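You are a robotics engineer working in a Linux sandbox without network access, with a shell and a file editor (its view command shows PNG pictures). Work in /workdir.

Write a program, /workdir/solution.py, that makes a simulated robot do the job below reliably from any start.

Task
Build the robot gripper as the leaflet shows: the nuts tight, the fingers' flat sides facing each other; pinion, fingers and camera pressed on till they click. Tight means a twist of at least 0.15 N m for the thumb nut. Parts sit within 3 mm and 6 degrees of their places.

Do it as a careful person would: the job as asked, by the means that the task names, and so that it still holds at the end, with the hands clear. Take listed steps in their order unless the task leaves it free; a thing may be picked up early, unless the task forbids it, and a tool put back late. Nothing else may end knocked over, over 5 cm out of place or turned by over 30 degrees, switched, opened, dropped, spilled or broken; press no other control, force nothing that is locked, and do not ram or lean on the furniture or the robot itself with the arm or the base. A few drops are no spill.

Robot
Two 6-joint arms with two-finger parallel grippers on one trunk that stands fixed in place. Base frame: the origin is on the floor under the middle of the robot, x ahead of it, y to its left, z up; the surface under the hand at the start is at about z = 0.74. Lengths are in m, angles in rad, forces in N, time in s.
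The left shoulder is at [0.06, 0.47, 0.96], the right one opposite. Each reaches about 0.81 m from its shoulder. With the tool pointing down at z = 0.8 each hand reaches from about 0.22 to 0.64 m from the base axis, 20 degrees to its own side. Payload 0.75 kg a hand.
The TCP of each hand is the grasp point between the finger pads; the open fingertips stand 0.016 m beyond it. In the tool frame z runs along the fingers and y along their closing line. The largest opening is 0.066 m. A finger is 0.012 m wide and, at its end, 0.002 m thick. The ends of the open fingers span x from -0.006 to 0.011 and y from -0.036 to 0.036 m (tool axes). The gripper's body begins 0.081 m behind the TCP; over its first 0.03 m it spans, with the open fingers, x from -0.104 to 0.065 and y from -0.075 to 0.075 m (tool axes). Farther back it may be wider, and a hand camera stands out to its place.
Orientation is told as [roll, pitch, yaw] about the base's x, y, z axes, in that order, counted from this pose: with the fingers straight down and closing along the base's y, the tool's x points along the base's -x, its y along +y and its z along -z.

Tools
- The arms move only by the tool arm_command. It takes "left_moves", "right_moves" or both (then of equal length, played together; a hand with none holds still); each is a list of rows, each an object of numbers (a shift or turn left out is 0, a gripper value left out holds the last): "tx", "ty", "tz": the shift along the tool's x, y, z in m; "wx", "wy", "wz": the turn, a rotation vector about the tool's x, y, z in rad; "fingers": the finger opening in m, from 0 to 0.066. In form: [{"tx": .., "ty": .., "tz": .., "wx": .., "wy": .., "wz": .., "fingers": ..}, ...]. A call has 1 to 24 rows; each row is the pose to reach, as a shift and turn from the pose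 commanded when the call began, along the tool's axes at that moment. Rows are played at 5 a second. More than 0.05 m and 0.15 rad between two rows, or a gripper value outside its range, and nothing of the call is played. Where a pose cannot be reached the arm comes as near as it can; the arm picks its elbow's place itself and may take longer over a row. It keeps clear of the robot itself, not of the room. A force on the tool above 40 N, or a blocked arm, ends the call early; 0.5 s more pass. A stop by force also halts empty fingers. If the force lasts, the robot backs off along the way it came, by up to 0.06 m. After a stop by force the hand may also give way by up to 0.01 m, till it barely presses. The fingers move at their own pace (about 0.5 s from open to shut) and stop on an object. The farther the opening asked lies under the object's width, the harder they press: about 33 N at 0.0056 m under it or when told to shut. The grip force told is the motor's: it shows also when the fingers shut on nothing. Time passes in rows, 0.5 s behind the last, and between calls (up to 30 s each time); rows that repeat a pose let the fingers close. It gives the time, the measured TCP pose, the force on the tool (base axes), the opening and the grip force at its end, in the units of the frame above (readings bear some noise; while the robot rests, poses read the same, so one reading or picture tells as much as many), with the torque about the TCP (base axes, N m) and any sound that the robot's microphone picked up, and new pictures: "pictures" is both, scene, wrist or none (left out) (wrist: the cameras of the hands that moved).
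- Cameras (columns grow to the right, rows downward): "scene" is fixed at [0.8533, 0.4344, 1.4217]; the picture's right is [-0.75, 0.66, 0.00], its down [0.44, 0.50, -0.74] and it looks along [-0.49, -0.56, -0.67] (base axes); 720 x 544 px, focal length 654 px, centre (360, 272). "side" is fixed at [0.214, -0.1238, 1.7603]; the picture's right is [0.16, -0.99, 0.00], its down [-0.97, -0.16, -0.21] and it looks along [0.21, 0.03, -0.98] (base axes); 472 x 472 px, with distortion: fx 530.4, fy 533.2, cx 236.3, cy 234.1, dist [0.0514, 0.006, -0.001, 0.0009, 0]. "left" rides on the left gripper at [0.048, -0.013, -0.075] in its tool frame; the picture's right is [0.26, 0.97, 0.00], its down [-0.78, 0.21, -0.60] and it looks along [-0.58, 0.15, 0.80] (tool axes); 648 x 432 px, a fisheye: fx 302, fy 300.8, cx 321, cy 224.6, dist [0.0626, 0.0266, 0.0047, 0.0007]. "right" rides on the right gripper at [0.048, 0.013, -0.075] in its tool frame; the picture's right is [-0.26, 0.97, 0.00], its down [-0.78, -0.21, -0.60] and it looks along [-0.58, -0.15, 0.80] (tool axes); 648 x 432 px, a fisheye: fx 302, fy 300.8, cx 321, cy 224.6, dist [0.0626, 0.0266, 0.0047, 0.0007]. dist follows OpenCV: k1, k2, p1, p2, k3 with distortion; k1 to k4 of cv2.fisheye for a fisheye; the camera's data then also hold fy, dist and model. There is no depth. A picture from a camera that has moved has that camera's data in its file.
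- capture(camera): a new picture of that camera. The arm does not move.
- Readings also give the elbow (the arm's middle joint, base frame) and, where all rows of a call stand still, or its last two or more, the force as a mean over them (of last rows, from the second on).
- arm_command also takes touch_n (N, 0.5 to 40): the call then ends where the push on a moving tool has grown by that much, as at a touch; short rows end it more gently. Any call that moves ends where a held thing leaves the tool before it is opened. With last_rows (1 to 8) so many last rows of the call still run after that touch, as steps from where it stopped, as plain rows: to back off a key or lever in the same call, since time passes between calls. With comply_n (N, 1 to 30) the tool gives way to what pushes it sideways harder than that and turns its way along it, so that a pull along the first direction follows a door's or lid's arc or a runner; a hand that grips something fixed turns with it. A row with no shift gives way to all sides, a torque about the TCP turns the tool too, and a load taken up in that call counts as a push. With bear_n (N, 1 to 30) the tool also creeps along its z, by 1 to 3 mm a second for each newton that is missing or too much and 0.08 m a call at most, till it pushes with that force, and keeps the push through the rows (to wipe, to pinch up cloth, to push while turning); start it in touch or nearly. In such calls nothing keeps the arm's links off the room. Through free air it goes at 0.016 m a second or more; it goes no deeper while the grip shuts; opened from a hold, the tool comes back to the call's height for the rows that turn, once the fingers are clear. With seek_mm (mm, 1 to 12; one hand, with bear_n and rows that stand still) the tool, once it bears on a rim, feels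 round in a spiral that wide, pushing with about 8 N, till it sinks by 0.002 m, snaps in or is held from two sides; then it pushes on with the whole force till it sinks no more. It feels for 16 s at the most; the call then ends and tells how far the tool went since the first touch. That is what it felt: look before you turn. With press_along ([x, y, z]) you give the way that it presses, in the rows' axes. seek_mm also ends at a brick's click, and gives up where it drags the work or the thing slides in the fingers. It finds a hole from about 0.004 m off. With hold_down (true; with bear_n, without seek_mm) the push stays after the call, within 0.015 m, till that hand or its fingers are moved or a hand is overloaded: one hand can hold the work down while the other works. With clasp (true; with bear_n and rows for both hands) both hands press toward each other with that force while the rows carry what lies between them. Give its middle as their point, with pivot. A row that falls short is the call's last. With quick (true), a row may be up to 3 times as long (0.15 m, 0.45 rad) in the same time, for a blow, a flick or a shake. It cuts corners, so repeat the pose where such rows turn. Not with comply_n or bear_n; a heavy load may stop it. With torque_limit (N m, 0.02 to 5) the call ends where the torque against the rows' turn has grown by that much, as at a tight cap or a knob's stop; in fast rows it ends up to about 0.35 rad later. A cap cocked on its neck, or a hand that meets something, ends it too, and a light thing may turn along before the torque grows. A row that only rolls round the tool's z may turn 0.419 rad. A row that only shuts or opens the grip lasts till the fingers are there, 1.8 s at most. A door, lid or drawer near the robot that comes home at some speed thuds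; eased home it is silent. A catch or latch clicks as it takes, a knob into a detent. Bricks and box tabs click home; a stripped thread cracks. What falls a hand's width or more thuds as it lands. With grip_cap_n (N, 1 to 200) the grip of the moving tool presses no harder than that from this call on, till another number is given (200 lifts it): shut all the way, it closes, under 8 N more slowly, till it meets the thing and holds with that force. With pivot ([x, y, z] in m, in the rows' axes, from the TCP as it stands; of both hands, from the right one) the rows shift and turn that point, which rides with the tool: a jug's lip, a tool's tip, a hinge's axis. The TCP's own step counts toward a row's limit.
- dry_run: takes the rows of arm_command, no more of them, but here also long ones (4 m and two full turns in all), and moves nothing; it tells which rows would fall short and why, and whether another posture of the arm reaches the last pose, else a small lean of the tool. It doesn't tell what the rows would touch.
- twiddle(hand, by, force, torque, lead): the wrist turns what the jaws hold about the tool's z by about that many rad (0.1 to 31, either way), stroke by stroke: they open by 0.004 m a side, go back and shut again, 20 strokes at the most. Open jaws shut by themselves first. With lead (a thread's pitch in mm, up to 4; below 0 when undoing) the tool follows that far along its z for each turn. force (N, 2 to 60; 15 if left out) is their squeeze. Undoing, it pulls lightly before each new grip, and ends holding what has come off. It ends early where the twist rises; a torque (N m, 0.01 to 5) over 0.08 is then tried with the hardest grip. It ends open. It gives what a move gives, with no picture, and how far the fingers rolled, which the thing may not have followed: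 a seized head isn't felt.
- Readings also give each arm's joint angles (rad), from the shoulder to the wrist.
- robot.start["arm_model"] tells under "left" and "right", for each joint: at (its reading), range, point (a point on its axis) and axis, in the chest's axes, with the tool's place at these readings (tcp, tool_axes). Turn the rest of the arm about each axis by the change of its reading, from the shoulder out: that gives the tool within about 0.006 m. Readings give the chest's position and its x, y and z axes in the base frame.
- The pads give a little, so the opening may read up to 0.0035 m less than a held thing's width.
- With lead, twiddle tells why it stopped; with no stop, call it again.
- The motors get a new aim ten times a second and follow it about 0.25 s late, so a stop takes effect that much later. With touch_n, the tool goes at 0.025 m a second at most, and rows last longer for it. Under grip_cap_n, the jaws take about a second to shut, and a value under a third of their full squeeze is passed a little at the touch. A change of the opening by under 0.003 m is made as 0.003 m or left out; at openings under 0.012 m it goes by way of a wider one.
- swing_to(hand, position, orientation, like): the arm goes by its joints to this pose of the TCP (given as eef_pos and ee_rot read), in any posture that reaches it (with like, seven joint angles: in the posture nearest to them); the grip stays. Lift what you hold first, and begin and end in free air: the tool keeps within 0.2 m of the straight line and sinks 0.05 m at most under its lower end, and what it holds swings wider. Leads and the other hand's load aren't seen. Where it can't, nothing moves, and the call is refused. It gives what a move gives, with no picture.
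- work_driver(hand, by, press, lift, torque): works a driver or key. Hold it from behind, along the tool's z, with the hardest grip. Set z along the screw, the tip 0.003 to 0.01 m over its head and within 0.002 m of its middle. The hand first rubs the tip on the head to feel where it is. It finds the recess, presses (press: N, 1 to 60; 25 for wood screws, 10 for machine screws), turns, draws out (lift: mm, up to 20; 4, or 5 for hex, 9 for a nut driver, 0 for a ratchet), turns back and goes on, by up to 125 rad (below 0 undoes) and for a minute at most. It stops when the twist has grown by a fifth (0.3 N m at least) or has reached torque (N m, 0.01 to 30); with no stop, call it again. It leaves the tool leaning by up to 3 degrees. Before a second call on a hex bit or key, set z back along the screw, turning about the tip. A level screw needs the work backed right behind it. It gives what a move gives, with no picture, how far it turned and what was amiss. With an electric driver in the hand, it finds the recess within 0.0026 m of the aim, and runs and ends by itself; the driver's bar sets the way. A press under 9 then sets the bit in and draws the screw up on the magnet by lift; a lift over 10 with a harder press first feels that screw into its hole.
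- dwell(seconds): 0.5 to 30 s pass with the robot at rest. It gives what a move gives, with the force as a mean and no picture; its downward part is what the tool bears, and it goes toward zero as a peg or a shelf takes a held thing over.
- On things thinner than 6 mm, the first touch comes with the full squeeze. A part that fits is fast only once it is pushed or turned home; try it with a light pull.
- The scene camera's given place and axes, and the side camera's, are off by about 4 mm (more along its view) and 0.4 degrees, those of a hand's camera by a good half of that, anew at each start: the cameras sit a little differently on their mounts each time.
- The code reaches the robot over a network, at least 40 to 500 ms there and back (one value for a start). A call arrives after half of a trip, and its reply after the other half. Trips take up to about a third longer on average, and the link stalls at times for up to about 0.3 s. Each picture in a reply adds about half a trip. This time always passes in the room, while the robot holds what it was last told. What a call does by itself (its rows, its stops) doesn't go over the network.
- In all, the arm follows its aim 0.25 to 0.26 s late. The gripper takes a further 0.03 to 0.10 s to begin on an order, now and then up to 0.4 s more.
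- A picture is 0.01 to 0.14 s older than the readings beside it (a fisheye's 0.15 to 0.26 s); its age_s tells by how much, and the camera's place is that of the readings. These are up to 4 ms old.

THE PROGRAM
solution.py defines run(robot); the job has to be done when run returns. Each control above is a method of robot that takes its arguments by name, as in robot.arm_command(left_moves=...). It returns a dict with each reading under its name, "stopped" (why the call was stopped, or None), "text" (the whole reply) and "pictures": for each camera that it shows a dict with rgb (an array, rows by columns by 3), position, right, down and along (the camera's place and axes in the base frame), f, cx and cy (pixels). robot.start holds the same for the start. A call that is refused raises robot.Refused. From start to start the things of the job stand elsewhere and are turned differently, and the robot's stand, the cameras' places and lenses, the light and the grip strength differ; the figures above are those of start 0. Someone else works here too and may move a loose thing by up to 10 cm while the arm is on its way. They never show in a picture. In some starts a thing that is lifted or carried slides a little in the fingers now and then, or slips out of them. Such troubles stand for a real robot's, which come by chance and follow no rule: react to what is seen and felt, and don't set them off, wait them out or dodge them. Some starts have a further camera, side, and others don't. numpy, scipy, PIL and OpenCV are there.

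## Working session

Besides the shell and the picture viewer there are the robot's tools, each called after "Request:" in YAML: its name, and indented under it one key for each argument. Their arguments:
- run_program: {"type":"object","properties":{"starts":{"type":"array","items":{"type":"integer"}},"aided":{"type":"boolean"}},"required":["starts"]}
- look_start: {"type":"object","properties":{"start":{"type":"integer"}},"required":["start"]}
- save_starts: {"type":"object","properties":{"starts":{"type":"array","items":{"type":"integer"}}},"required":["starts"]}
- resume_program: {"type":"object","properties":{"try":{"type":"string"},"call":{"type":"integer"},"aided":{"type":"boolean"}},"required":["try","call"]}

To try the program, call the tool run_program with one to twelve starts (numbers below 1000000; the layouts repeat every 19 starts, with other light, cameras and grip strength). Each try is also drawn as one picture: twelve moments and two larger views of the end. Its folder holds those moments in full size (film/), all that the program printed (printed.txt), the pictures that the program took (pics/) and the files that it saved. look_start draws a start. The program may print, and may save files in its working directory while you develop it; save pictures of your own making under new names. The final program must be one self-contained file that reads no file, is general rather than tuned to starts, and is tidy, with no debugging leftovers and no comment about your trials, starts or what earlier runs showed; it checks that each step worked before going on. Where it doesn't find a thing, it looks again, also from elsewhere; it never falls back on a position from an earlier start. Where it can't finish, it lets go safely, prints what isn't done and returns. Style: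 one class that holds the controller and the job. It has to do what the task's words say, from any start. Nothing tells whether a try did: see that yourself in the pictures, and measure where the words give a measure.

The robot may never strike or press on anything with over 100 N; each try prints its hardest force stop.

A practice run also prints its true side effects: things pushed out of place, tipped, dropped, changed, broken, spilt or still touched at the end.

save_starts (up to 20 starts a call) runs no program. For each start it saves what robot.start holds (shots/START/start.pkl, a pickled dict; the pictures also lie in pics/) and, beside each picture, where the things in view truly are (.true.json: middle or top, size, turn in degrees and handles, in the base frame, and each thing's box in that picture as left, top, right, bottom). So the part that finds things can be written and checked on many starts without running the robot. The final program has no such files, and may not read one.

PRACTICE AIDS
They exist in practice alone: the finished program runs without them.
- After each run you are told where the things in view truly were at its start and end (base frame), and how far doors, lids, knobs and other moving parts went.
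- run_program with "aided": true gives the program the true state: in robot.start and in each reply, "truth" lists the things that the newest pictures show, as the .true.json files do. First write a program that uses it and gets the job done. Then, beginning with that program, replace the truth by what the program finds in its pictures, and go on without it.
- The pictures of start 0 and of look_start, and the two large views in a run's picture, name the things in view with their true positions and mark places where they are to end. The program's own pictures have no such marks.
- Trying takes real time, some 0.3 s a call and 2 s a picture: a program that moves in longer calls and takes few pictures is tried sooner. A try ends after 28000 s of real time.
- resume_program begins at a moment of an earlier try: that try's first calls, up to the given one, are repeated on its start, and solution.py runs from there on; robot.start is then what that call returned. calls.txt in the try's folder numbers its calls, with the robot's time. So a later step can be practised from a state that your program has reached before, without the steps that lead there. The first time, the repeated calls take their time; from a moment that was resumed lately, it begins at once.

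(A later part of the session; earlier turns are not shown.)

```bash
cd /workdir; cat src/e_core.py
```

```text
from d_kit import *


class Trouble(Exception):
    """A step did not work out and has to be taken again."""


class Core:

    def __init__(self, robot):
        self.robot = robot
        self.kit = make_kit()
        self.base_shape, self.base_red = base_shape()
        self.fixtures = fixture_shapes()
        self.base = None
        self.parts = []
        self.sounds = ''
        start, self.arms = robot.start, []
        for name, side in (('right', -1), ('left', 1)):
            read = read_pose(start, name)
            self.arms.append(Rec(
                name=name, side=side, aim=read, zero=np.zeros(6), load=None, parked=False, gain=np.ones(3, np.float32),
                shoulder=np.add(start['chest position'], start['arm_model'][name]['point'][1]),
                mount=inverse(read) @ place_of(start['pictures'][name]), lens=lens_of(start['pictures'][name]),
                picture_size=np.shape(start['pictures'][name]['rgb'])[:2]))
        self.take_readings(start)

    # ------------------------------------------------------------ moving

    def take_readings(self, reply):
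        self.reply = reply
        for arm in self.arms:
            arm.read = read_pose(reply, arm.name)
            arm.q = backward(arm.shoulder, arm.read) + arm.zero
            arm.tool = forward(arm.shoulder, arm.q)
            arm.opening = reply[arm.name + '_opening']
            arm.force = np.array(reply[arm.name + '_ft_force'])

    def lag(self, arm):
        """How far each joint's command lies ahead of the joint."""
        return backward(arm.shoulder, arm.aim) + arm.zero - arm.q

    def send(self, arm, aims, fingers=None, **options):
        """Command these joint angles, one a row; gives the reason if the robot stopped short."""
        aims = np.array(aims) - arm.zero
        aims[:, 2] = np.maximum(aims[:, 2], 0.15)
        poses = [arm.aim]
        for M in forward(arm.shoulder, aims):
            last, step = poses[-1], twist_of(inverse(poses[-1]) @ M)
            n = int(max(np.linalg.norm(step[:3]) / 0.048, np.linalg.norm(step[3:]) / 0.145)) + 1
            poses += [last @ twist(step * i / n) for i in range(1, n)] + [M]
        for first in range(1, len(poses), 24):
            back, chunk = inverse(arm.aim), poses[first:first + 24]
            rows = [dict(zip(('tx', 'ty', 'tz', 'wx', 'wy', 'wz'), map(float, twist_of(back @ M)))) for M in chunk]
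            if fingers is not None:
                rows[0]['fingers'] = float(np.clip(fingers, 0, WIDEST))
            last_chunk = first + 24 >= len(poses)
            wanted = {key: value for key, value in options.items() if last_chunk or key != 'pictures'}
            self.take_readings(self.robot.arm_command(**{arm.name + '_moves': rows}, **wanted))
            self.sounds += self.reply['text']
            if self.reply['stopped']:
                arm.aim = arm.read
                return self.reply['stopped']
            arm.aim = chunk[-1]
        return None

    def follow(self, arm, path, rest=0, **options):
        """Move through these joint angles, leading each joint by what friction and sag hold it back."""
        q, lag, aims = arm.q, self.lag(arm), []
        for goal in path:
            share = np.minimum(1, np.abs(goal - q) / 0.002)
            lag = lag + (SAG + FRICTION * np.sign(goal - q) - lag) * share
            aims.append(goal + lag)
            q = goal
        return self.send(arm, aims + aims[-1:] * rest, **options)

    def straight(self, arm, start, goal, pace):
        """Joint angles along a straight line of the tool, at most pace metres apart."""
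        way, spin = goal[:3, 3] - start[:3, 3], turn_vector(goal[:3, :3] @ start[:3, :3].T)
        n = max(2, int(max(np.linalg.norm(way), np.linalg.norm(spin) * 0.2) / pace) + 1)
        poses = [pose(turn(spin * s) @ start[:3, :3], start[:3, 3] + way * s) for s in np.arange(1, n + 1) / n]
        return list(backward(arm.shoulder, np.array(poses)))

    def glide(self, arm, goal, pace=0.008, **options):
        return self.follow(arm, self.straight(arm, arm.tool, goal, pace), **options)

    def work_fingers(self, arm, opening, rows=1, **options):
        """Open or shut the fingers while the arm stays as it is commanded."""
        return self.send(arm, [arm.q + self.lag(arm)] * rows, fingers=opening, **options)

    def raised(self, arm, tool, height):
        """A tool pose lifted by a height, and drawn in as far as the arm's reach asks."""
        wrist = tool[:3, 3] - HAND * tool[:3, 2] - arm.shoulder
        reach = max(np.linalg.norm(wrist), 0.598)
        out = min(np.hypot(*wrist[:2]), np.sqrt(reach ** 2 - (wrist[2] + height) ** 2))
        return shift(np.r_[unit(wrist[:2]) * out - wrist[:2], height]) @ tool

    def sweep(self, arm, a, b):
        """Joint angles on a gently starting and ending move between two postures."""
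        share = np.linspace(0, 1, 41)
        poses = forward(arm.shoulder, a + (b - a) * share[:, None])
        steps = [max(np.linalg.norm(B[:3, 3] - A[:3, 3]) / 0.04, angle_of(A[:3, :3].T @ B[:3, :3]) / 0.135)
                 for A, B in zip(poses, poses[1:])]
        length = np.r_[0, np.cumsum(steps) + 1e-9 * np.arange(1, 41)]
        n = int(length[-1]) + 3
        paces = np.minimum(1, 0.4 * np.minimum(np.arange(1, n + 1), np.arange(n, 0, -1)))
        return [a + (b - a) * s for s in np.interp(np.cumsum(paces) / paces.sum() * length[-1], length, share)]

    def travel(self, arm, goal, fingers=None, rest=0, **options):
        """Bring the tool to a pose by the lowest way that clears everything."""
        if not arm.parked:
            self.make_room(arm)
        things, opening = self.obstacles(), arm.opening if fingers is None else fingers
        ends = [self.clearance(arm, M, opening, things) for M in (arm.tool, goal)]
        for height in (0, 0.015, 0.03, 0.05, 0.07, 0.1, 0.13, 0.17):
            level = min(arm.tool[2, 3], goal[2, 3]) + height
            above = [self.raised(arm, M, max(level - M[2, 3], min(height, 0.03) * (gap < 0.012)))
                     for M, gap in zip((arm.tool, goal), ends)]
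            middle = self.sweep(arm, *backward(arm.shoulder, np.array(above)))
            checked = np.vstack([middle, (np.array(middle[1:]) + middle[:-1]) / 2])
            if all(self.clearance(arm, M, opening, things) > 0.011 for M in forward(arm.shoulder, checked)):
                break
        rise, sink = [self.straight(arm, A, B, 0.02) if abs(A[2, 3] - B[2, 3]) > MM else []
                      for A, B in ((arm.tool, above[0]), (above[1], goal))]
        path = rise + middle + sink
        stopped = self.follow(arm, path, rest, fingers=fingers, **options)
        if stopped:
            raise Trouble(f'the {arm.name} arm stopped on its way: {stopped}')

    def make_room(self, arm):
        """Park the other arm at its own side."""
        for other in self.arms:
            if other is not arm and not other.parked:
                self.park(other)

    def park(self, arm):
        arm.parked = True
        self.travel(arm, pose(DOWN, arm.shoulder + (0.26, -0.04 * arm.side, 0.02)))

    def use(self, arm):
        self.make_room(arm)
        arm.parked = False
        return arm

    # ------------------------------------------------------------ what is in the way

    def obstacles(self, without=None):
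        things = [(part.kind.shape, part.pose) for part in self.parts if part is not without]
        return things + [(shape, self.base) for shape in (self.base_shape, *self.fixtures[:2]) if self.base is not None]

    def floor_under(self, points):
        """The height of the mat, or beside it of the table, under points."""
        if self.base is None:
            return np.full(np.shape(points)[:-1], MAT_TOP)
        local = (np.asarray(points)[..., :2] - self.base[:2, 3]) @ self.base[:2, :2]
        on_mat = ((local > MAT_LOW) & (local < MAT_HIGH)).all(-1)
        return self.base[2, 3] - MAT_THICKNESS * ~on_mat

    def room_above_table(self, points):
        """How far points stay from the table and from the leaflets that lean behind the mat."""
        room = points[..., 2] - self.floor_under(points)
        if self.base is not None:
            local = move(inverse(self.base), points)
            room = np.minimum(room, (LEAFLET_FOOT - local[..., 0]) * 0.94 + (local[..., 2] + MAT_THICKNESS) * 0.34)
        return room.min(-1)

    def clearance(self, arm, tool, opening, things, loaded=True, dip=0):
        """The least distance of the hand, and of what it holds, from the table and from these things."""
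        bodies = [(JAW, tool @ N) for N in jaw_poses(opening)] + [(PALM, tool)]
        if loaded and arm.load:
            bodies.append((arm.load.kind.shape, tool @ arm.load.hold))
        least = min(0.02, *(self.room_above_table(move(M, shape.corners)) + dip for shape, M in bodies))
        for (a, A), (b, B) in itertools.product(bodies, things):
            least = min(least, distance_between(a, A, b, B, max(least, MM)))
        return least

    # ------------------------------------------------------------ looking

    def hand_view(self, arm, picture=None):
        """The hand camera's picture, with its true place, its colours balanced and the fingers masked."""
        view = make_view(picture or self.reply['pictures'][arm.name])
        view.arm, view.read, view.opening = arm, arm.read, arm.opening
        self.settle_view(view)
        self.balance(view, arm.gain)
        arm.gain = view.gain
        return view

    def settle_view(self, view):
        arm = view.arm
        view.tool = forward(arm.shoulder, backward(arm.shoulder, view.read) + arm.zero)
        view.camera = view.tool @ arm.mount
        view.covers = [(JAW, inverse(arm.mount) @ N, 0.7 * MM) for N in jaw_poses(view.opening)]

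    def balance(self, view, fallback):
        """Scale the colours so that the mat has its usual one."""
        view.gain = fallback
        if self.base is not None:
            grid = np.stack([*np.meshgrid(*np.linspace(MAT_LOW, MAT_HIGH, 50).T), np.zeros((50, 50))], -1)
            rgb, free = self.pixels_at(view, move(self.base, grid))
            rgb = rgb[free & (rgb.min(-1) > 50) & (rgb[..., 2] > 1.03 * rgb[..., 0]) & (rgb[..., 2] < 2 * rgb[..., 0])]
            if len(rgb) > 30:
                view.gain = MAT_COLOUR / np.median(rgb, axis=0)

    def pixels_at(self, view, grid):
        """The picture's colours at a grid of points, and which of them are in sight."""
        points = move(inverse(view.camera), grid)
        px, free = in_picture(view, points)
        for shape, N, margin in view.covers:
            back = inverse(N)
            free[free] = ~blocked(shape, back[:3, 3], move(back, points[free]), -2 * margin)
        return sample(view.image, px), free

    def look_from(self, arm, tool, **options):
        self.travel(self.use(arm), tool, rest=1, pictures='wrist', **options)
        return self.hand_view(arm)

    def look_again(self, arm):
        self.work_fingers(arm, None, pictures='wrist')
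        return self.hand_view(arm)

    def viewpoints(self, arm, target, distance, ray, leans=(0, 0.2, 0.4, 0.6), sways=(0,)):
        """Reachable tool poses whose camera sees a target along a ray of the tool's axes, with their costs."""
        out = unit((target - arm.shoulder) * (1, 1, 0))
        poses, costs = [], []
        for lean, sway, yaw in itertools.product(leans, sways, np.arange(24) * np.pi / 12):
            R = turn(np.cross(out, UP) * lean + out * sway) @ rot_z(yaw) @ DOWN
            poses.append(pose(R, target - R @ (unit(ray) * distance + arm.mount[:3, 3])))
            costs.append(lean ** 2 + sway ** 2 + 4 * max(0, (R @ unit(ray))[2] + 0.75))
        q = backward(arm.shoulder, np.array(poses))
        costs = costs + strain(arm, q) + 0.1 * np.abs(q - arm.q)[:, 5]
        return [(costs[i], poses[i]) for i in np.argsort(costs) if np.isfinite(costs[i])]

    def is_roomy(self, arm, tool, gap=0.015):
        return self.clearance(arm, tool, WIDEST, self.obstacles()) > gap

    # ------------------------------------------------------------ the base and the arms' true geometry

    def red_spots(self, view):
        """Places on the table, largest first, where a picture shows enough red to be the base."""
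        xs, ys = np.arange(0.2, 0.66, 0.002), np.arange(-0.45, 0.45, 0.002)
        grid = np.stack([*np.meshgrid(xs, ys), np.full((len(ys), len(xs)), MAT_TOP + 0.008)], -1)
        rgb, free = self.pixels_at(view, grid)
        mask = cv2.morphologyEx(((likeness(rgb, 'red') > 0.5) & free).astype(np.uint8), cv2.MORPH_OPEN, np.ones((3, 3)))
        count, _, stats, middles = cv2.connectedComponentsWithStats(mask)
        spots = [(stats[i, 4], np.array([xs[0] + 0.002 * middles[i, 0], ys[0] + 0.002 * middles[i, 1], MAT_TOP]))
                 for i in range(1, count) if stats[i, 4] > 700]
        return [spot for _, spot in sorted(spots, key=lambda item: -item[0])]

    def base_candidates(self):
        """Where the base may be: by the fixed cameras first, then by the hands' from several places."""
        for arm in self.arms:
            self.park(arm)
        for camera in ('scene', 'side'):
            if camera in self.robot.start['pictures']:
                yield from self.red_spots(make_view(self.robot.capture(camera=camera)['pictures'][camera]))[:2]
        for arm, y in itertools.product(self.arms, (0.1, 0.25)):
            yield from self.red_spots(self.look_from(arm, pose(DOWN, (0.42, y * arm.side, 0.95))))[:2]

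    def sight_base(self, view, guess, slack):
        """The base's pose as one picture shows it, searched within some slack of a guess."""
        starts = [guess]
        if slack:
            half = 1.15 * self.base_red.radius
            patch = make_patch(view, view.camera, move(guess, self.base_red.middle), half + slack, int(80 * (1 + slack / half)))
            turns = [guess @ pose(rot_z(a)) for a in np.linspace(-7, 7, 13) * slack]
            starts = [shift(way) @ M for _, M, way in match_outlines(patch, 'red', self.base_red, turns, 80)[:2]]
        sights, spread, fits = [(view, view.camera)], np.repeat([0.003 + slack / 3, 0.01 + slack * 2], 3), []
        for M in starts:
            if slack:
                M = fit([(self.base_red, np.eye(4))], M, sights, spread, (10, 8, 6, 6, 4, 3), 'red').pose
            fits.append(fit([(self.base_shape, np.eye(4))], M, sights, spread, (3, 2, 2, 1.5, 1, 1)))
        return max(fits, key=lambda found: found.support)

    def calibrate(self):
        """Find the base, and from views of it the zeros of both arms' joints and the places of their cameras."""
        sightings = []
        for spot in self.base_candidates():
            self.base = shift(spot)
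            arms = sorted(self.arms, key=lambda arm: np.linalg.norm(arm.shoulder - spot))
            if all(self.calibrate_arm(arm, sightings) for arm in arms):
                return
            self.base, sightings = None, []
        raise Trouble('the base was not found')

    def calibrate_arm(self, arm, sightings):
        views, taken = [], []
        for attempt in range(11):
            first = not any(s.arm is arm for s in sightings)
            target = move(self.base, (-0.008, 0, 0.015))
            choices = self.viewpoints(arm, target, 0.26 if first else 0.21, (-0.2, 0, 1), sways=(0, -0.35, 0.35))
            for i, (cost, M) in enumerate(choices):
                novelty = min([np.abs(backward(arm.shoulder, M) - q)[3:] @ (1, 1, 0.6) for q in taken], default=0)
                choices[i] = (cost - 2 * min(novelty, 1.0), M)
            tool = next(M for _, M in sorted(choices, key=lambda item: item[0])
                        if self.is_roomy(arm, M, 0.019) and M[2, 3] > MAT_TOP + 0.11)
            views.append(self.look_from(arm, tool, fingers=WIDEST))
            taken.append(arm.q)
            if attempt in (0, 2, 5):
                arm.by_fingers = fit_mount(views, inverse(arm.read) @ place_of(self.reply['pictures'][arm.name]))
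                arm.mount = arm.by_fingers.pose
                self.settle_view(views[-1])
            found = self.sight_base(views[-1], self.base, 0.06 if first else 0.015)
            self.note('base', views[-1], found)
            if found.support > 0.35 and found.count > 400:
                sightings.append(Rec(arm=arm, q=arm.q - arm.zero, base=inverse(views[-1].camera) @ found.pose))
                self.solve_geometry(sightings)
            elif attempt >= 2 and first:
                return False
            if sum(s.arm is arm for s in sightings) >= 7:
                break
        return True

    def solve_geometry(self, sightings):
        arms = [arm for arm in self.arms if any(s.arm is arm for s in sightings)]
        origin = self.base[:2, 3].copy()

        def unpack(x):
            base = pose(rot_z(x[3]), np.r_[origin + x[:2], MAT_TOP + x[2]])
            return base, [(arm, x[4 + 12 * k:10 + 12 * k], x[10 + 12 * k:16 + 12 * k]) for k, arm in enumerate(arms)]

        def misfit(x):
            base, unknowns = unpack(x)
            errors = [x[:4] / (0.02, 0.02, 0.001, 0.05)]
            for arm, zero, mount in unknowns:
                own = [s for s in sightings if s.arm is arm]
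                D = inverse(base) @ forward(arm.shoulder, np.array([s.q for s in own]) + zero) @ (
                    arm.by_fingers.pose @ twist(mount)) @ np.array([s.base for s in own])
                errors += [D[:, :3, 3].ravel() / 0.0004, Rotation.from_matrix(D[:, :3, :3]).as_rotvec().ravel() / 0.002,
                           zero / (0.02, 0.01, 0.01, 0.05, 0.05, 0.05), np.linalg.cholesky(arm.by_fingers.known).T @ mount]
            return np.concatenate(errors)

        x = np.concatenate([np.zeros(4)] + [np.r_[arm.zero, np.zeros(6)] for arm in arms])
        x = least_squares(misfit, least_squares(misfit, x, x_scale=0.01).x, loss='soft_l1', f_scale=2, x_scale=0.01).x
        self.base, unknowns = unpack(x)
        for arm, zero, mount in unknowns:
            arm.zero, arm.mount = zero, arm.by_fingers.pose @ twist(mount)
        self.take_readings(self.reply)
        self.note('geometry', x, misfit(x))

    def note(self, *what):
        pass
```

```bash
cd /workdir; cat src/f_find.py src/g_plan.py
```

```text
from e_core import *


class Finder(Core):

    # ------------------------------------------------------------ finding the loose parts

    def known_things(self, without=None):
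        return self.obstacles(without) + [(self.fixtures[2], self.base)]

    def blots(self, view, colour):
        """Blots of a colour that nothing known explains: a point behind each one's middle, its radius and its area."""
        mask = likeness(view.image[::2, ::2] * view.gain, colour) > 0.2
        cells = np.argwhere(mask)
        eye, ways = view.camera[:3, 3], rays(view.lens, cells[:, ::-1] * 2.0) @ view.camera[:3, :3].T
        lengths = (self.base[2, 3] - eye[2]) / np.minimum(ways[:, 2], -0.05)
        ground = eye + ways * lengths[:, None]
        local = move(inverse(self.base), ground)[:, :2]
        keep = (lengths < 0.45) & ((local > WORK_LOW) & (local < WORK_HIGH + (0.01, 0))).all(1)
        keep &= in_picture(view, move(inverse(view.camera), ground))[1]
        for shape, M in [(shape, view.camera @ N) for shape, N, _ in view.covers] + self.known_things():
            back = inverse(M)
            keep[keep] = ~blocked(shape, move(back, eye), move(back, ground[keep]), -1.5 * MM)
        mask[tuple(cells[~keep].T)] = False
        count, labels = cv2.connectedComponents(cv2.morphologyEx(mask.astype(np.uint8), cv2.MORPH_OPEN, np.ones((2, 2))))
        found = []
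        for label in range(1, count):
            own = labels[tuple(cells.T)] == label
            if own.any():
                way, length = unit(ways[own].max(0) + ways[own].min(0)), lengths[own].mean()
                found.append(Rec(view=view, point=eye + way * length, area=own.sum() * (2 * length / view.lens.f[0]) ** 2,
                                 radius=np.linalg.norm(ways[own] - way, axis=1).max() * length, cost=length / -way[2]))
        return found

    def on_ray(self, kind, R, eye, point):
        """The pose of a part, turned by R, that rests on the table with its middle on a ray."""
        shape, floor = kind.shape, self.base[2, 3]
        for _ in range(2):
            height = floor + (R @ shape.middle)[2] - (shape.corners @ R[2]).min()
            middle = eye + (point - eye) * (height - eye[2]) / (point - eye)[2]
            over_rails = (np.abs(move(inverse(self.base), middle) - self.fixtures[0].middle)[:2] < 0.04).all()
            floor = self.floor_under(middle) + RAIL_TOP * (over_rails and kind.name == 'keeper')
        return laid(shape, R, middle[:2], floor)

    def near_mat_edge(self, kind, M):
        local = move(inverse(self.base) @ M, kind.shape.corners)[:, :2]
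        return (np.r_[local.min(0) - MAT_LOW, MAT_HIGH - local.max(0)] < 0.004).any()

    def rate(self, view, kind, found, others):
        """How surely a fit shows the part: by the blot that it fills and by the edges that it explains."""
        seen = contrast(view, view.camera, kind.shape, found.pose, kind.colour, others)
        edges = 0.4 + (found.support - 0.4) * found.count / kind.edge_count
        upright = (kind.alike[:, :3, 2] @ found.pose[2, :3]).max() > 0.95
        return (0.3 * seen.inside - 0.3 * seen.outside + 0.6 * edges) * min(1, 0.3 + seen.seen) + 0.03 * upright

    def identify(self, view, kind, point, slack, ups, others, most=6):
        """The poses, best first, in which a part may lie near a point with one of these directions up."""
        shape, eye, size = kind.shape, view.camera[:3, 3], 40 if kind.shape.radius < 0.03 else 56
        poses = [self.on_ray(kind, R, eye, point) for R in postures(kind, ups, 12 * int(1.5 + shape.radius / 0.018))]
        half = 1.25 * shape.radius
        patch = make_patch(view, view.camera, move(poses[0], shape.middle), half + slack, int(size * (1 + slack / half)), others)
        matches, tried = match_outlines(patch, kind.colour, shape, poses, size), []
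        upright = [match for match in matches if match[1][2, 2] > 0.95]
        reverse = [match for match in upright if match[1][:2, 0] @ upright[0][1][:2, 0] < -0.5]
        for _, M, way in upright[:1] + reverse[:1] + matches:
            rivals = [other for other, _ in tried if np.abs(other[2, :3] - M[2, :3]).max() < 0.01]
            if len(tried) < most and len(rivals) < 2 and all(unlike(kind, M, other) > 0.5 for other, _ in tried):
                tried.append((M, way))
        found = []
        for M, way in tried:
            M = self.on_ray(kind, M[:3, :3], eye, move(M, shape.middle) + way)
            loose = ups is kind.leans or self.near_mat_edge(kind, M)
            spread = (0.006, 0.006, 0.006, 0.12, 0.12, 0.2) if loose else (0.004, 0.004, 0.0015, 0.02, 0.02, 0.2)
            found.append(self.refit(view, kind, M, spread, others))
        return sorted(found, key=lambda item: -item.score)

    def refit(self, view, kind, M, spread, others):
        wide = 3.0 + 0.002 * view.lens.f[0] / np.linalg.norm(M[:3, 3] - view.camera[:3, 3])
        found = fit([(kind.shape, np.eye(4))], M, [(view, view.camera)], spread, (wide, 4, 3, 3, 2, 1.5, 1, 1), kind.colour, others)
        return Rec(kind=kind, pose=found.pose, score=self.rate(view, kind, found, others), support=found.support,
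                   eye=view.camera[:3, 3], placed=False)

    def take_stock(self, views):
        """Add the loose parts that these views show and that are not known yet."""
        for kind in sorted(self.kit.values(), key=lambda kind: -kind.shape.radius):
            sides = np.sort(kind.shape.high - kind.shape.low)
            usual, doubtful = 0.8 * sides[2] * np.mean(sides[:2]), []
            blots = [blot for view in views for blot in self.blots(view, kind.colour) if 0.2 < blot.area / usual < 4]
            for blot in sorted(blots, key=lambda blot: blot.cost + 0.2 * abs(np.log(blot.area / usual)))[:8 + 4 * kind.count]:
                known = self.known_things()
                explained = any(blocked(shape, move(inverse(M), blot.view.camera[:3, 3]), move(inverse(M), blot.point[None]))[0]
                                for shape, M in known if shape is kind.shape)
                if self.lacking(kind) and not explained:
                    slack = max(0.008, blot.radius - 0.5 * kind.shape.radius)
                    part = self.identify(blot.view, kind, blot.point, slack, kind.rests, known, 4)[0]
                    self.note('blot', blot, part)
                    if part.score > 0.82:
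                        self.admit(part)
                    elif part.score > 0.4:
                        doubtful.append(part)
            for part in sorted(doubtful, key=lambda part: -part.score):
                self.admit(part)

    def lacking(self, kind):
        return kind.count - sum(part.kind is kind for part in self.parts)

    def admit(self, part):
        """Take a part on the list, unless all of its kind are there or something else fills its place."""
        shape = part.kind.shape
        before_leaflet = move(inverse(self.base) @ part.pose, shape.middle)[0] < LEAFLET_FOOT - 0.002
        if self.lacking(part.kind) and before_leaflet and all(
                distance_between(shape, part.pose, other, M) > -3 * MM
                and np.linalg.norm(move(part.pose, shape.middle) - move(M, other.middle)) > 0.012
                for other, M in self.obstacles() if other is not self.fixtures[0]):
            self.parts.append(part)

    def survey_poses(self, low, high):
        """Few tool poses, each with its arm, from which the hand cameras see all of a rectangle on the table."""
        xs, ys = (np.linspace(a + 0.02, b - 0.02, int((b - a) / 0.025)) for a, b in zip(low, high))
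        cells = move(self.base, np.stack([*np.meshgrid(xs, ys), np.zeros((len(ys), len(xs)))], -1).reshape(-1, 3))
        round_ = np.array([(0.025, 0, 0), (-0.025, 0, 0), (0, 0.025, 0), (0, -0.025, 0), (0, 0, 0.03)])
        options = []
        for arm in self.arms:
            for target in cells[np.random.default_rng(len(self.sounds)).permutation(len(cells))[:40]]:
                for cost, tool in self.viewpoints(arm, target, 0.26, (-0.3, 0, 1), (-0.35, 0, 0.35))[:24:4]:
                    if cost < 1 and tool[1, 3] * arm.side > -0.12 and self.clearance(arm, tool, WIDEST, []) > 0.019:
                        seen = Rec(image=np.empty((*arm.picture_size, 0)), lens=arm.lens)
                        points = move(inverse(tool @ arm.mount), cells[:, None] + round_)
                        free = in_picture(seen, points)[1].all(1)
                        ways = cells - (tool @ arm.mount)[:3, 3]
                        free &= (np.linalg.norm(ways, axis=1) < 0.36) & (unit(ways)[:, 2] < -0.65)
                        for N in jaw_poses(WIDEST):
                            back = inverse(N) @ arm.mount
                            free[free] = ~blocked(JAW, back[:3, 3], move(back, points[free].reshape(-1, 3))).reshape(-1, 5).any(1)
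                        options.append((free, cost, arm, tool))
        unseen, chosen = np.ones(len(cells), bool), []
        while options and len(chosen) < 12:
            free, _, arm, tool = max(options, key=lambda o: (o[0] & unseen).sum() * (1 - 0.3 * o[1]))
            if (free & unseen).sum() < 3:
                break
            unseen &= ~free
            chosen.append((arm, tool))
        return sorted(chosen, key=lambda item: (item[0].parked, item[0].side, -abs(item[1][1, 3])))

    def survey(self):
        """Look over the whole work area and find the loose parts anew."""
        views = [self.look_from(arm, tool, fingers=WIDEST) for arm, tool in self.survey_poses(WORK_LOW, WORK_HIGH)]
        self.parts = [part for part in self.parts if part.placed]
        self.note('survey', views)
        self.take_stock(views)

    def close_view(self, part, earlier):
        """Look at a part from near by, if possible from another side than in some earlier views."""
        shape, choices = part.kind.shape, []
        target = move(part.pose, shape.middle)
        for arm, distance in itertools.product(self.arms, (0.15, 0.18, 0.22)):
            for cost, M in self.viewpoints(arm, target, distance + 0.6 * shape.radius, (-0.42, 0, 1), (0, 0.25, 0.5))[:40]:
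                way = unit(target - (M @ arm.mount)[:3, 3])
                novelty = min([np.linalg.norm(way - unit(target - view.camera[:3, 3])) for view in earlier], default=0)
                choices.append((cost + 5 * distance + 0.3 * arm.parked + 2 * (way[2] + 0.8) ** 2 - 2 * min(novelty, 0.8), arm, M))
        for _, arm, M in sorted(choices, key=lambda choice: choice[0]):
            eye = (M @ arm.mount)[:3, 3]
            if self.is_roomy(arm, M) and not any(blocked(other, move(inverse(N), eye), move(inverse(N), target[None]), -0.005)[0]
                                                 for other, N in self.obstacles(part) if other is not self.fixtures[0]):
                return self.look_from(arm, M, fingers=WIDEST)
        raise Trouble(f'there is no view of the {part.kind.name}')

    def inspect(self, part):
        """Make sure of a loose part's pose by close views; tells whether the part is there."""
        kind, views, guesses, others = part.kind, [], [], self.obstacles(part)
        for _ in range(3):
            view, point = self.close_view(part, views), move(part.pose, kind.shape.middle)
            found = self.identify(view, kind, point, 0.01 + 0.3 * kind.shape.radius, kind.rests, others)
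            if 0.35 < found[0].score < 0.85:
                point = move(found[0].pose, kind.shape.middle)
                found = sorted(found + self.identify(view, kind, point, 0.3 * kind.shape.radius, kind.leans, others),
                               key=lambda guess: -guess.score)
            if found[0].score < 0.4 and not views:
                return False
            spread = (0.004, 0.004, 0.004, 0.06, 0.06, 0.06)
            guesses = [seen + [self.refit(view, kind, seen[0].pose, spread, others)] for seen in guesses[:3]]
            guesses += [[guess] + [self.refit(old, kind, guess.pose, spread, others) for old in views] for guess in found[:3]]
            views.append(view)
            guesses.sort(key=lambda seen: -sum(guess.score for guess in seen))
            scores = [np.mean([guess.score for guess in seen]) for seen in guesses]
            part.pose, part.score = self.merged(guesses[0]), scores[0]
            rival = max([score for score, seen in zip(scores, guesses) if unlike(kind, seen[0].pose, part.pose) > 0.5], default=0)
            self.note('inspect', view, part, rival)
            plain = part.pose[2, 2] > 0.95 and not self.near_mat_edge(kind, part.pose)
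            if (plain or len(views) > 1) and part.score > 0.7 and part.score > rival + 0.04:
                break
        return part.score > 0.55

    def merged(self, seen):
        """One pose from several sightings, each of them sure across its line of sight and less so along it."""
        kind, best = seen[0].kind, max(seen, key=lambda guess: guess.score)
        R, total, pull = best.pose[:3, :3], np.zeros((3, 3)), np.zeros(3)
        for guess in seen:
            middle = move(guess.pose, kind.shape.middle)
            way = unit(middle - guess.eye)
            weight = (np.eye(3) - 0.92 * np.outer(way, way)) * np.exp(10 * (guess.score - best.score))
            total, pull = total + weight, pull + weight @ middle
        ups = np.array([N[:3, :3] @ up for up in kind.rests for N in kind.alike])
        up = R @ ups[np.argmax(ups @ R[2])]
        if up[2] > 0.998 and not kind.round:
            R = turn_onto(up, UP) @ R
        M = pose(R, np.linalg.solve(total, pull) - R @ kind.shape.middle)
        points = move(M, kind.shape.points)
        gap = (points[:, 2] - self.floor_under(points)).min()
        way = unit(move(M, kind.shape.middle) - best.eye)
        return shift(-way * gap / way[2]) @ M if abs(gap) < 0.004 and not self.near_mat_edge(kind, M) else M
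from f_find import *


class Planner(Finder):

    # ------------------------------------------------------------ choosing grips

    def fits(self, kind, M, grip, width, things, gap):
        """Whether the hand has room to hold a part at M by a grip and to come and go, opened by a gap each side."""
        tool, opening = M @ grip, min(WIDEST, width + 2 * gap)
        return all(self.clearance(None, tool @ shift((0, 0, -back)), opening, things, False, kind.dip) > least
                   for back, least in ((0, 0.25 * gap), (0.02, 1.5 * MM)))

    def posture_costs(self, kind, M, chosen, rise):
        """For each arm, the costs of the chosen grips on a part at M, which also has to rise by some height."""
        tools = M @ grips_of(kind).poses[chosen]
        tilt = np.arccos(np.clip(-tools[:, 2, 2], -1, 1))
        costs = []
        for arm in self.arms:
            q, high = backward(arm.shoulder, tools), backward(arm.shoulder, shift((0, 0, rise)) @ tools)
            costs.append(np.maximum(strain(arm, q), strain(arm, high)) + 0.8 * tilt ** 2 + 3 * tools[:, 2, 1] ** 2)
        return np.array(costs)

    def clear_of_floor(self, kind, M, floor):
        """Which grips keep the hand above a floor."""
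        grips = grips_of(kind)
        rows = (M @ grips.poses)[:, 2]
        jaws = (rows[:, :3] @ (JAW.corners * (1, 0, 1)).T - np.abs(rows[:, 1:2]) * (
            JAW.corners[:, 1] + grips.widths[:, None] / 2 + 0.004)).min(1)
        return np.minimum(jaws - MM, (rows[:, :3] @ PALM.corners.T).min(1) - 0.006) + rows[:, 3] > floor - kind.dip

    def free_spots(self, part):
        """Roomy places on the mat where a part can be put down: for either arm and for both."""
        xs, ys = np.arange(MAT_LOW[0] + 0.02, MAT_HIGH[0] - 0.02, 0.01), np.arange(MAT_LOW[1] + 0.02, MAT_HIGH[1] - 0.01, 0.01)
        local = np.stack([*np.meshgrid(xs, ys), np.zeros((len(ys), len(xs)))], -1).reshape(-1, 3)
        spots, room = move(self.base, local), 0.02 + np.minimum(local[:, :2] - MAT_LOW, MAT_HIGH - local[:, :2]).min(1)
        for shape, M in self.obstacles(part) + [(self.fixtures[2], self.base)]:
            points = move(M, shape.points[::5])
            apart = np.linalg.norm(spots[:, None, :2] - points[:, :2], axis=-1)
            room = np.minimum(room, (apart + 0.02 * (shape is self.fixtures[2])).min(1))
        room = np.minimum(room - part.kind.shape.radius, 0.045)
        far = np.array([np.linalg.norm((spots - arm.shoulder)[:, :2], axis=1) for arm in self.arms])
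        chosen = []
        for awkward in (*np.abs(far - 0.42), np.maximum(0, far.max(0) - 0.5), np.maximum(0, far.max(0) - 0.5)):
            merit = room - 0.1 * awkward - sum(np.linalg.norm(spots - spot, axis=1) < 0.06 for spot in chosen)
            chosen.append(spots[np.argmax(merit)])
        return chosen

    def plan(self, part, goals, rise, shunned, held=None):
        """The next move toward one of some goal poses: arm, grip, and where to put the part, if need be on the mat."""
        kind, grips, things = part.kind, grips_of(part.kind), self.obstacles(part)
        count = len(grips.costs)

        def node(M, floor, rise, gap, final=False):
            chosen = np.flatnonzero(self.clear_of_floor(kind, M, floor))
            costs = np.full((2, count), np.inf, np.float32)
            costs[:, chosen] = self.posture_costs(kind, M, chosen, rise) + (self.seating_costs(kind, M, chosen) if final else 0)
            return Rec(pose=M, costs=costs, gap=gap, final=final)

        verdicts = {}

        def roomy(place, g):
            key = (np.round(place.pose @ grips.poses[g], 4) + 0.0).tobytes()
            if key not in verdicts:
                verdicts[key] = self.fits(kind, place.pose, grips.poses[g], grips.widths[g], things, place.gap)
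            return verdicts[key]

        def sift(place, enough):
            """Strike out the grips that have no room, from the cheapest on."""
            for g in np.argsort(place.costs.min(0))[:np.isfinite(place.costs.min(0)).sum()]:
                if enough <= 0 or not roomy(place, g):
                    place.costs[:, g] = np.inf
                else:
                    enough -= 1

        start = node(part.pose, self.base[2, 3] - MAT_THICKNESS, 0.02, 0.004)
        if held:
            start.costs[:] = np.inf
            start.costs[self.arms.index(held[0]), held[1]] = 0
        else:
            sift(start, 400)
            for k, g in shunned:
                start.costs[k] += 0.7 * np.exp(-(np.abs(grips.poses - grips.poses[g]).max((1, 2)) / 0.3) ** 2)
        places = [node(M, self.base[2, 3], rise, 0.001, True) for M in goals]
        for place in places:
            sift(place, 400)
        direct = min((start.costs + place.costs + grips.costs).min() for place in places)
        if direct > REGRIP:
            for spot, R in itertools.product(self.free_spots(part), postures(kind, kind.stands, 12)):
                places.append(node(laid(kind.shape, R, spot[:2], self.base[2, 3]), self.base[2, 3], 0.02, 0.004))
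        costs, finals = np.array([place.costs for place in places]), np.array([place.final for place in places])
        for _ in range(300):
            to_go = np.where(finals, 0, np.inf).astype(np.float32)
            for _ in range(4):
                holding = (costs + to_go[:, None, None]).min(0) + grips.costs
                to_go = np.where(finals, 0, (costs + holding).min((1, 2)) + REGRIP).astype(np.float32)
            total = start.costs + holding
            if not np.isfinite(total.min()):
                break
            k, g = np.unravel_index(np.argmin(total), total.shape)
            i = np.argmin(costs[:, k, g] + to_go)
            after = g if finals[i] else np.argmin((costs[i] + holding).min(0))
            crowded = [h for h in (g, after) if not roomy(places[i], h)]
            if not crowded:
                self.note('plan', total.min(), direct)
                return Rec(arm=self.arms[k], index=g, grip=grips.poses[g], width=grips.widths[g],
                           place=places[i].pose, final=finals[i])
            for h in crowded:
                costs[i][:, np.abs(grips.poses - grips.poses[h]).max((1, 2)) < 0.14] = np.inf
        raise Trouble(f'no grip takes the {kind.name} to its place')

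    def seating_costs(self, kind, M, chosen):
        """What grips cost on top when a part is to be fitted with them: the more upright the hand, the better."""
        tools = M @ grips_of(kind).poses[chosen]
        return kind.upright * np.arccos(np.clip(-tools[:, 2, 2], -1, 1)) ** 2 + 20 * tools[:, 2, 1] ** 2
```

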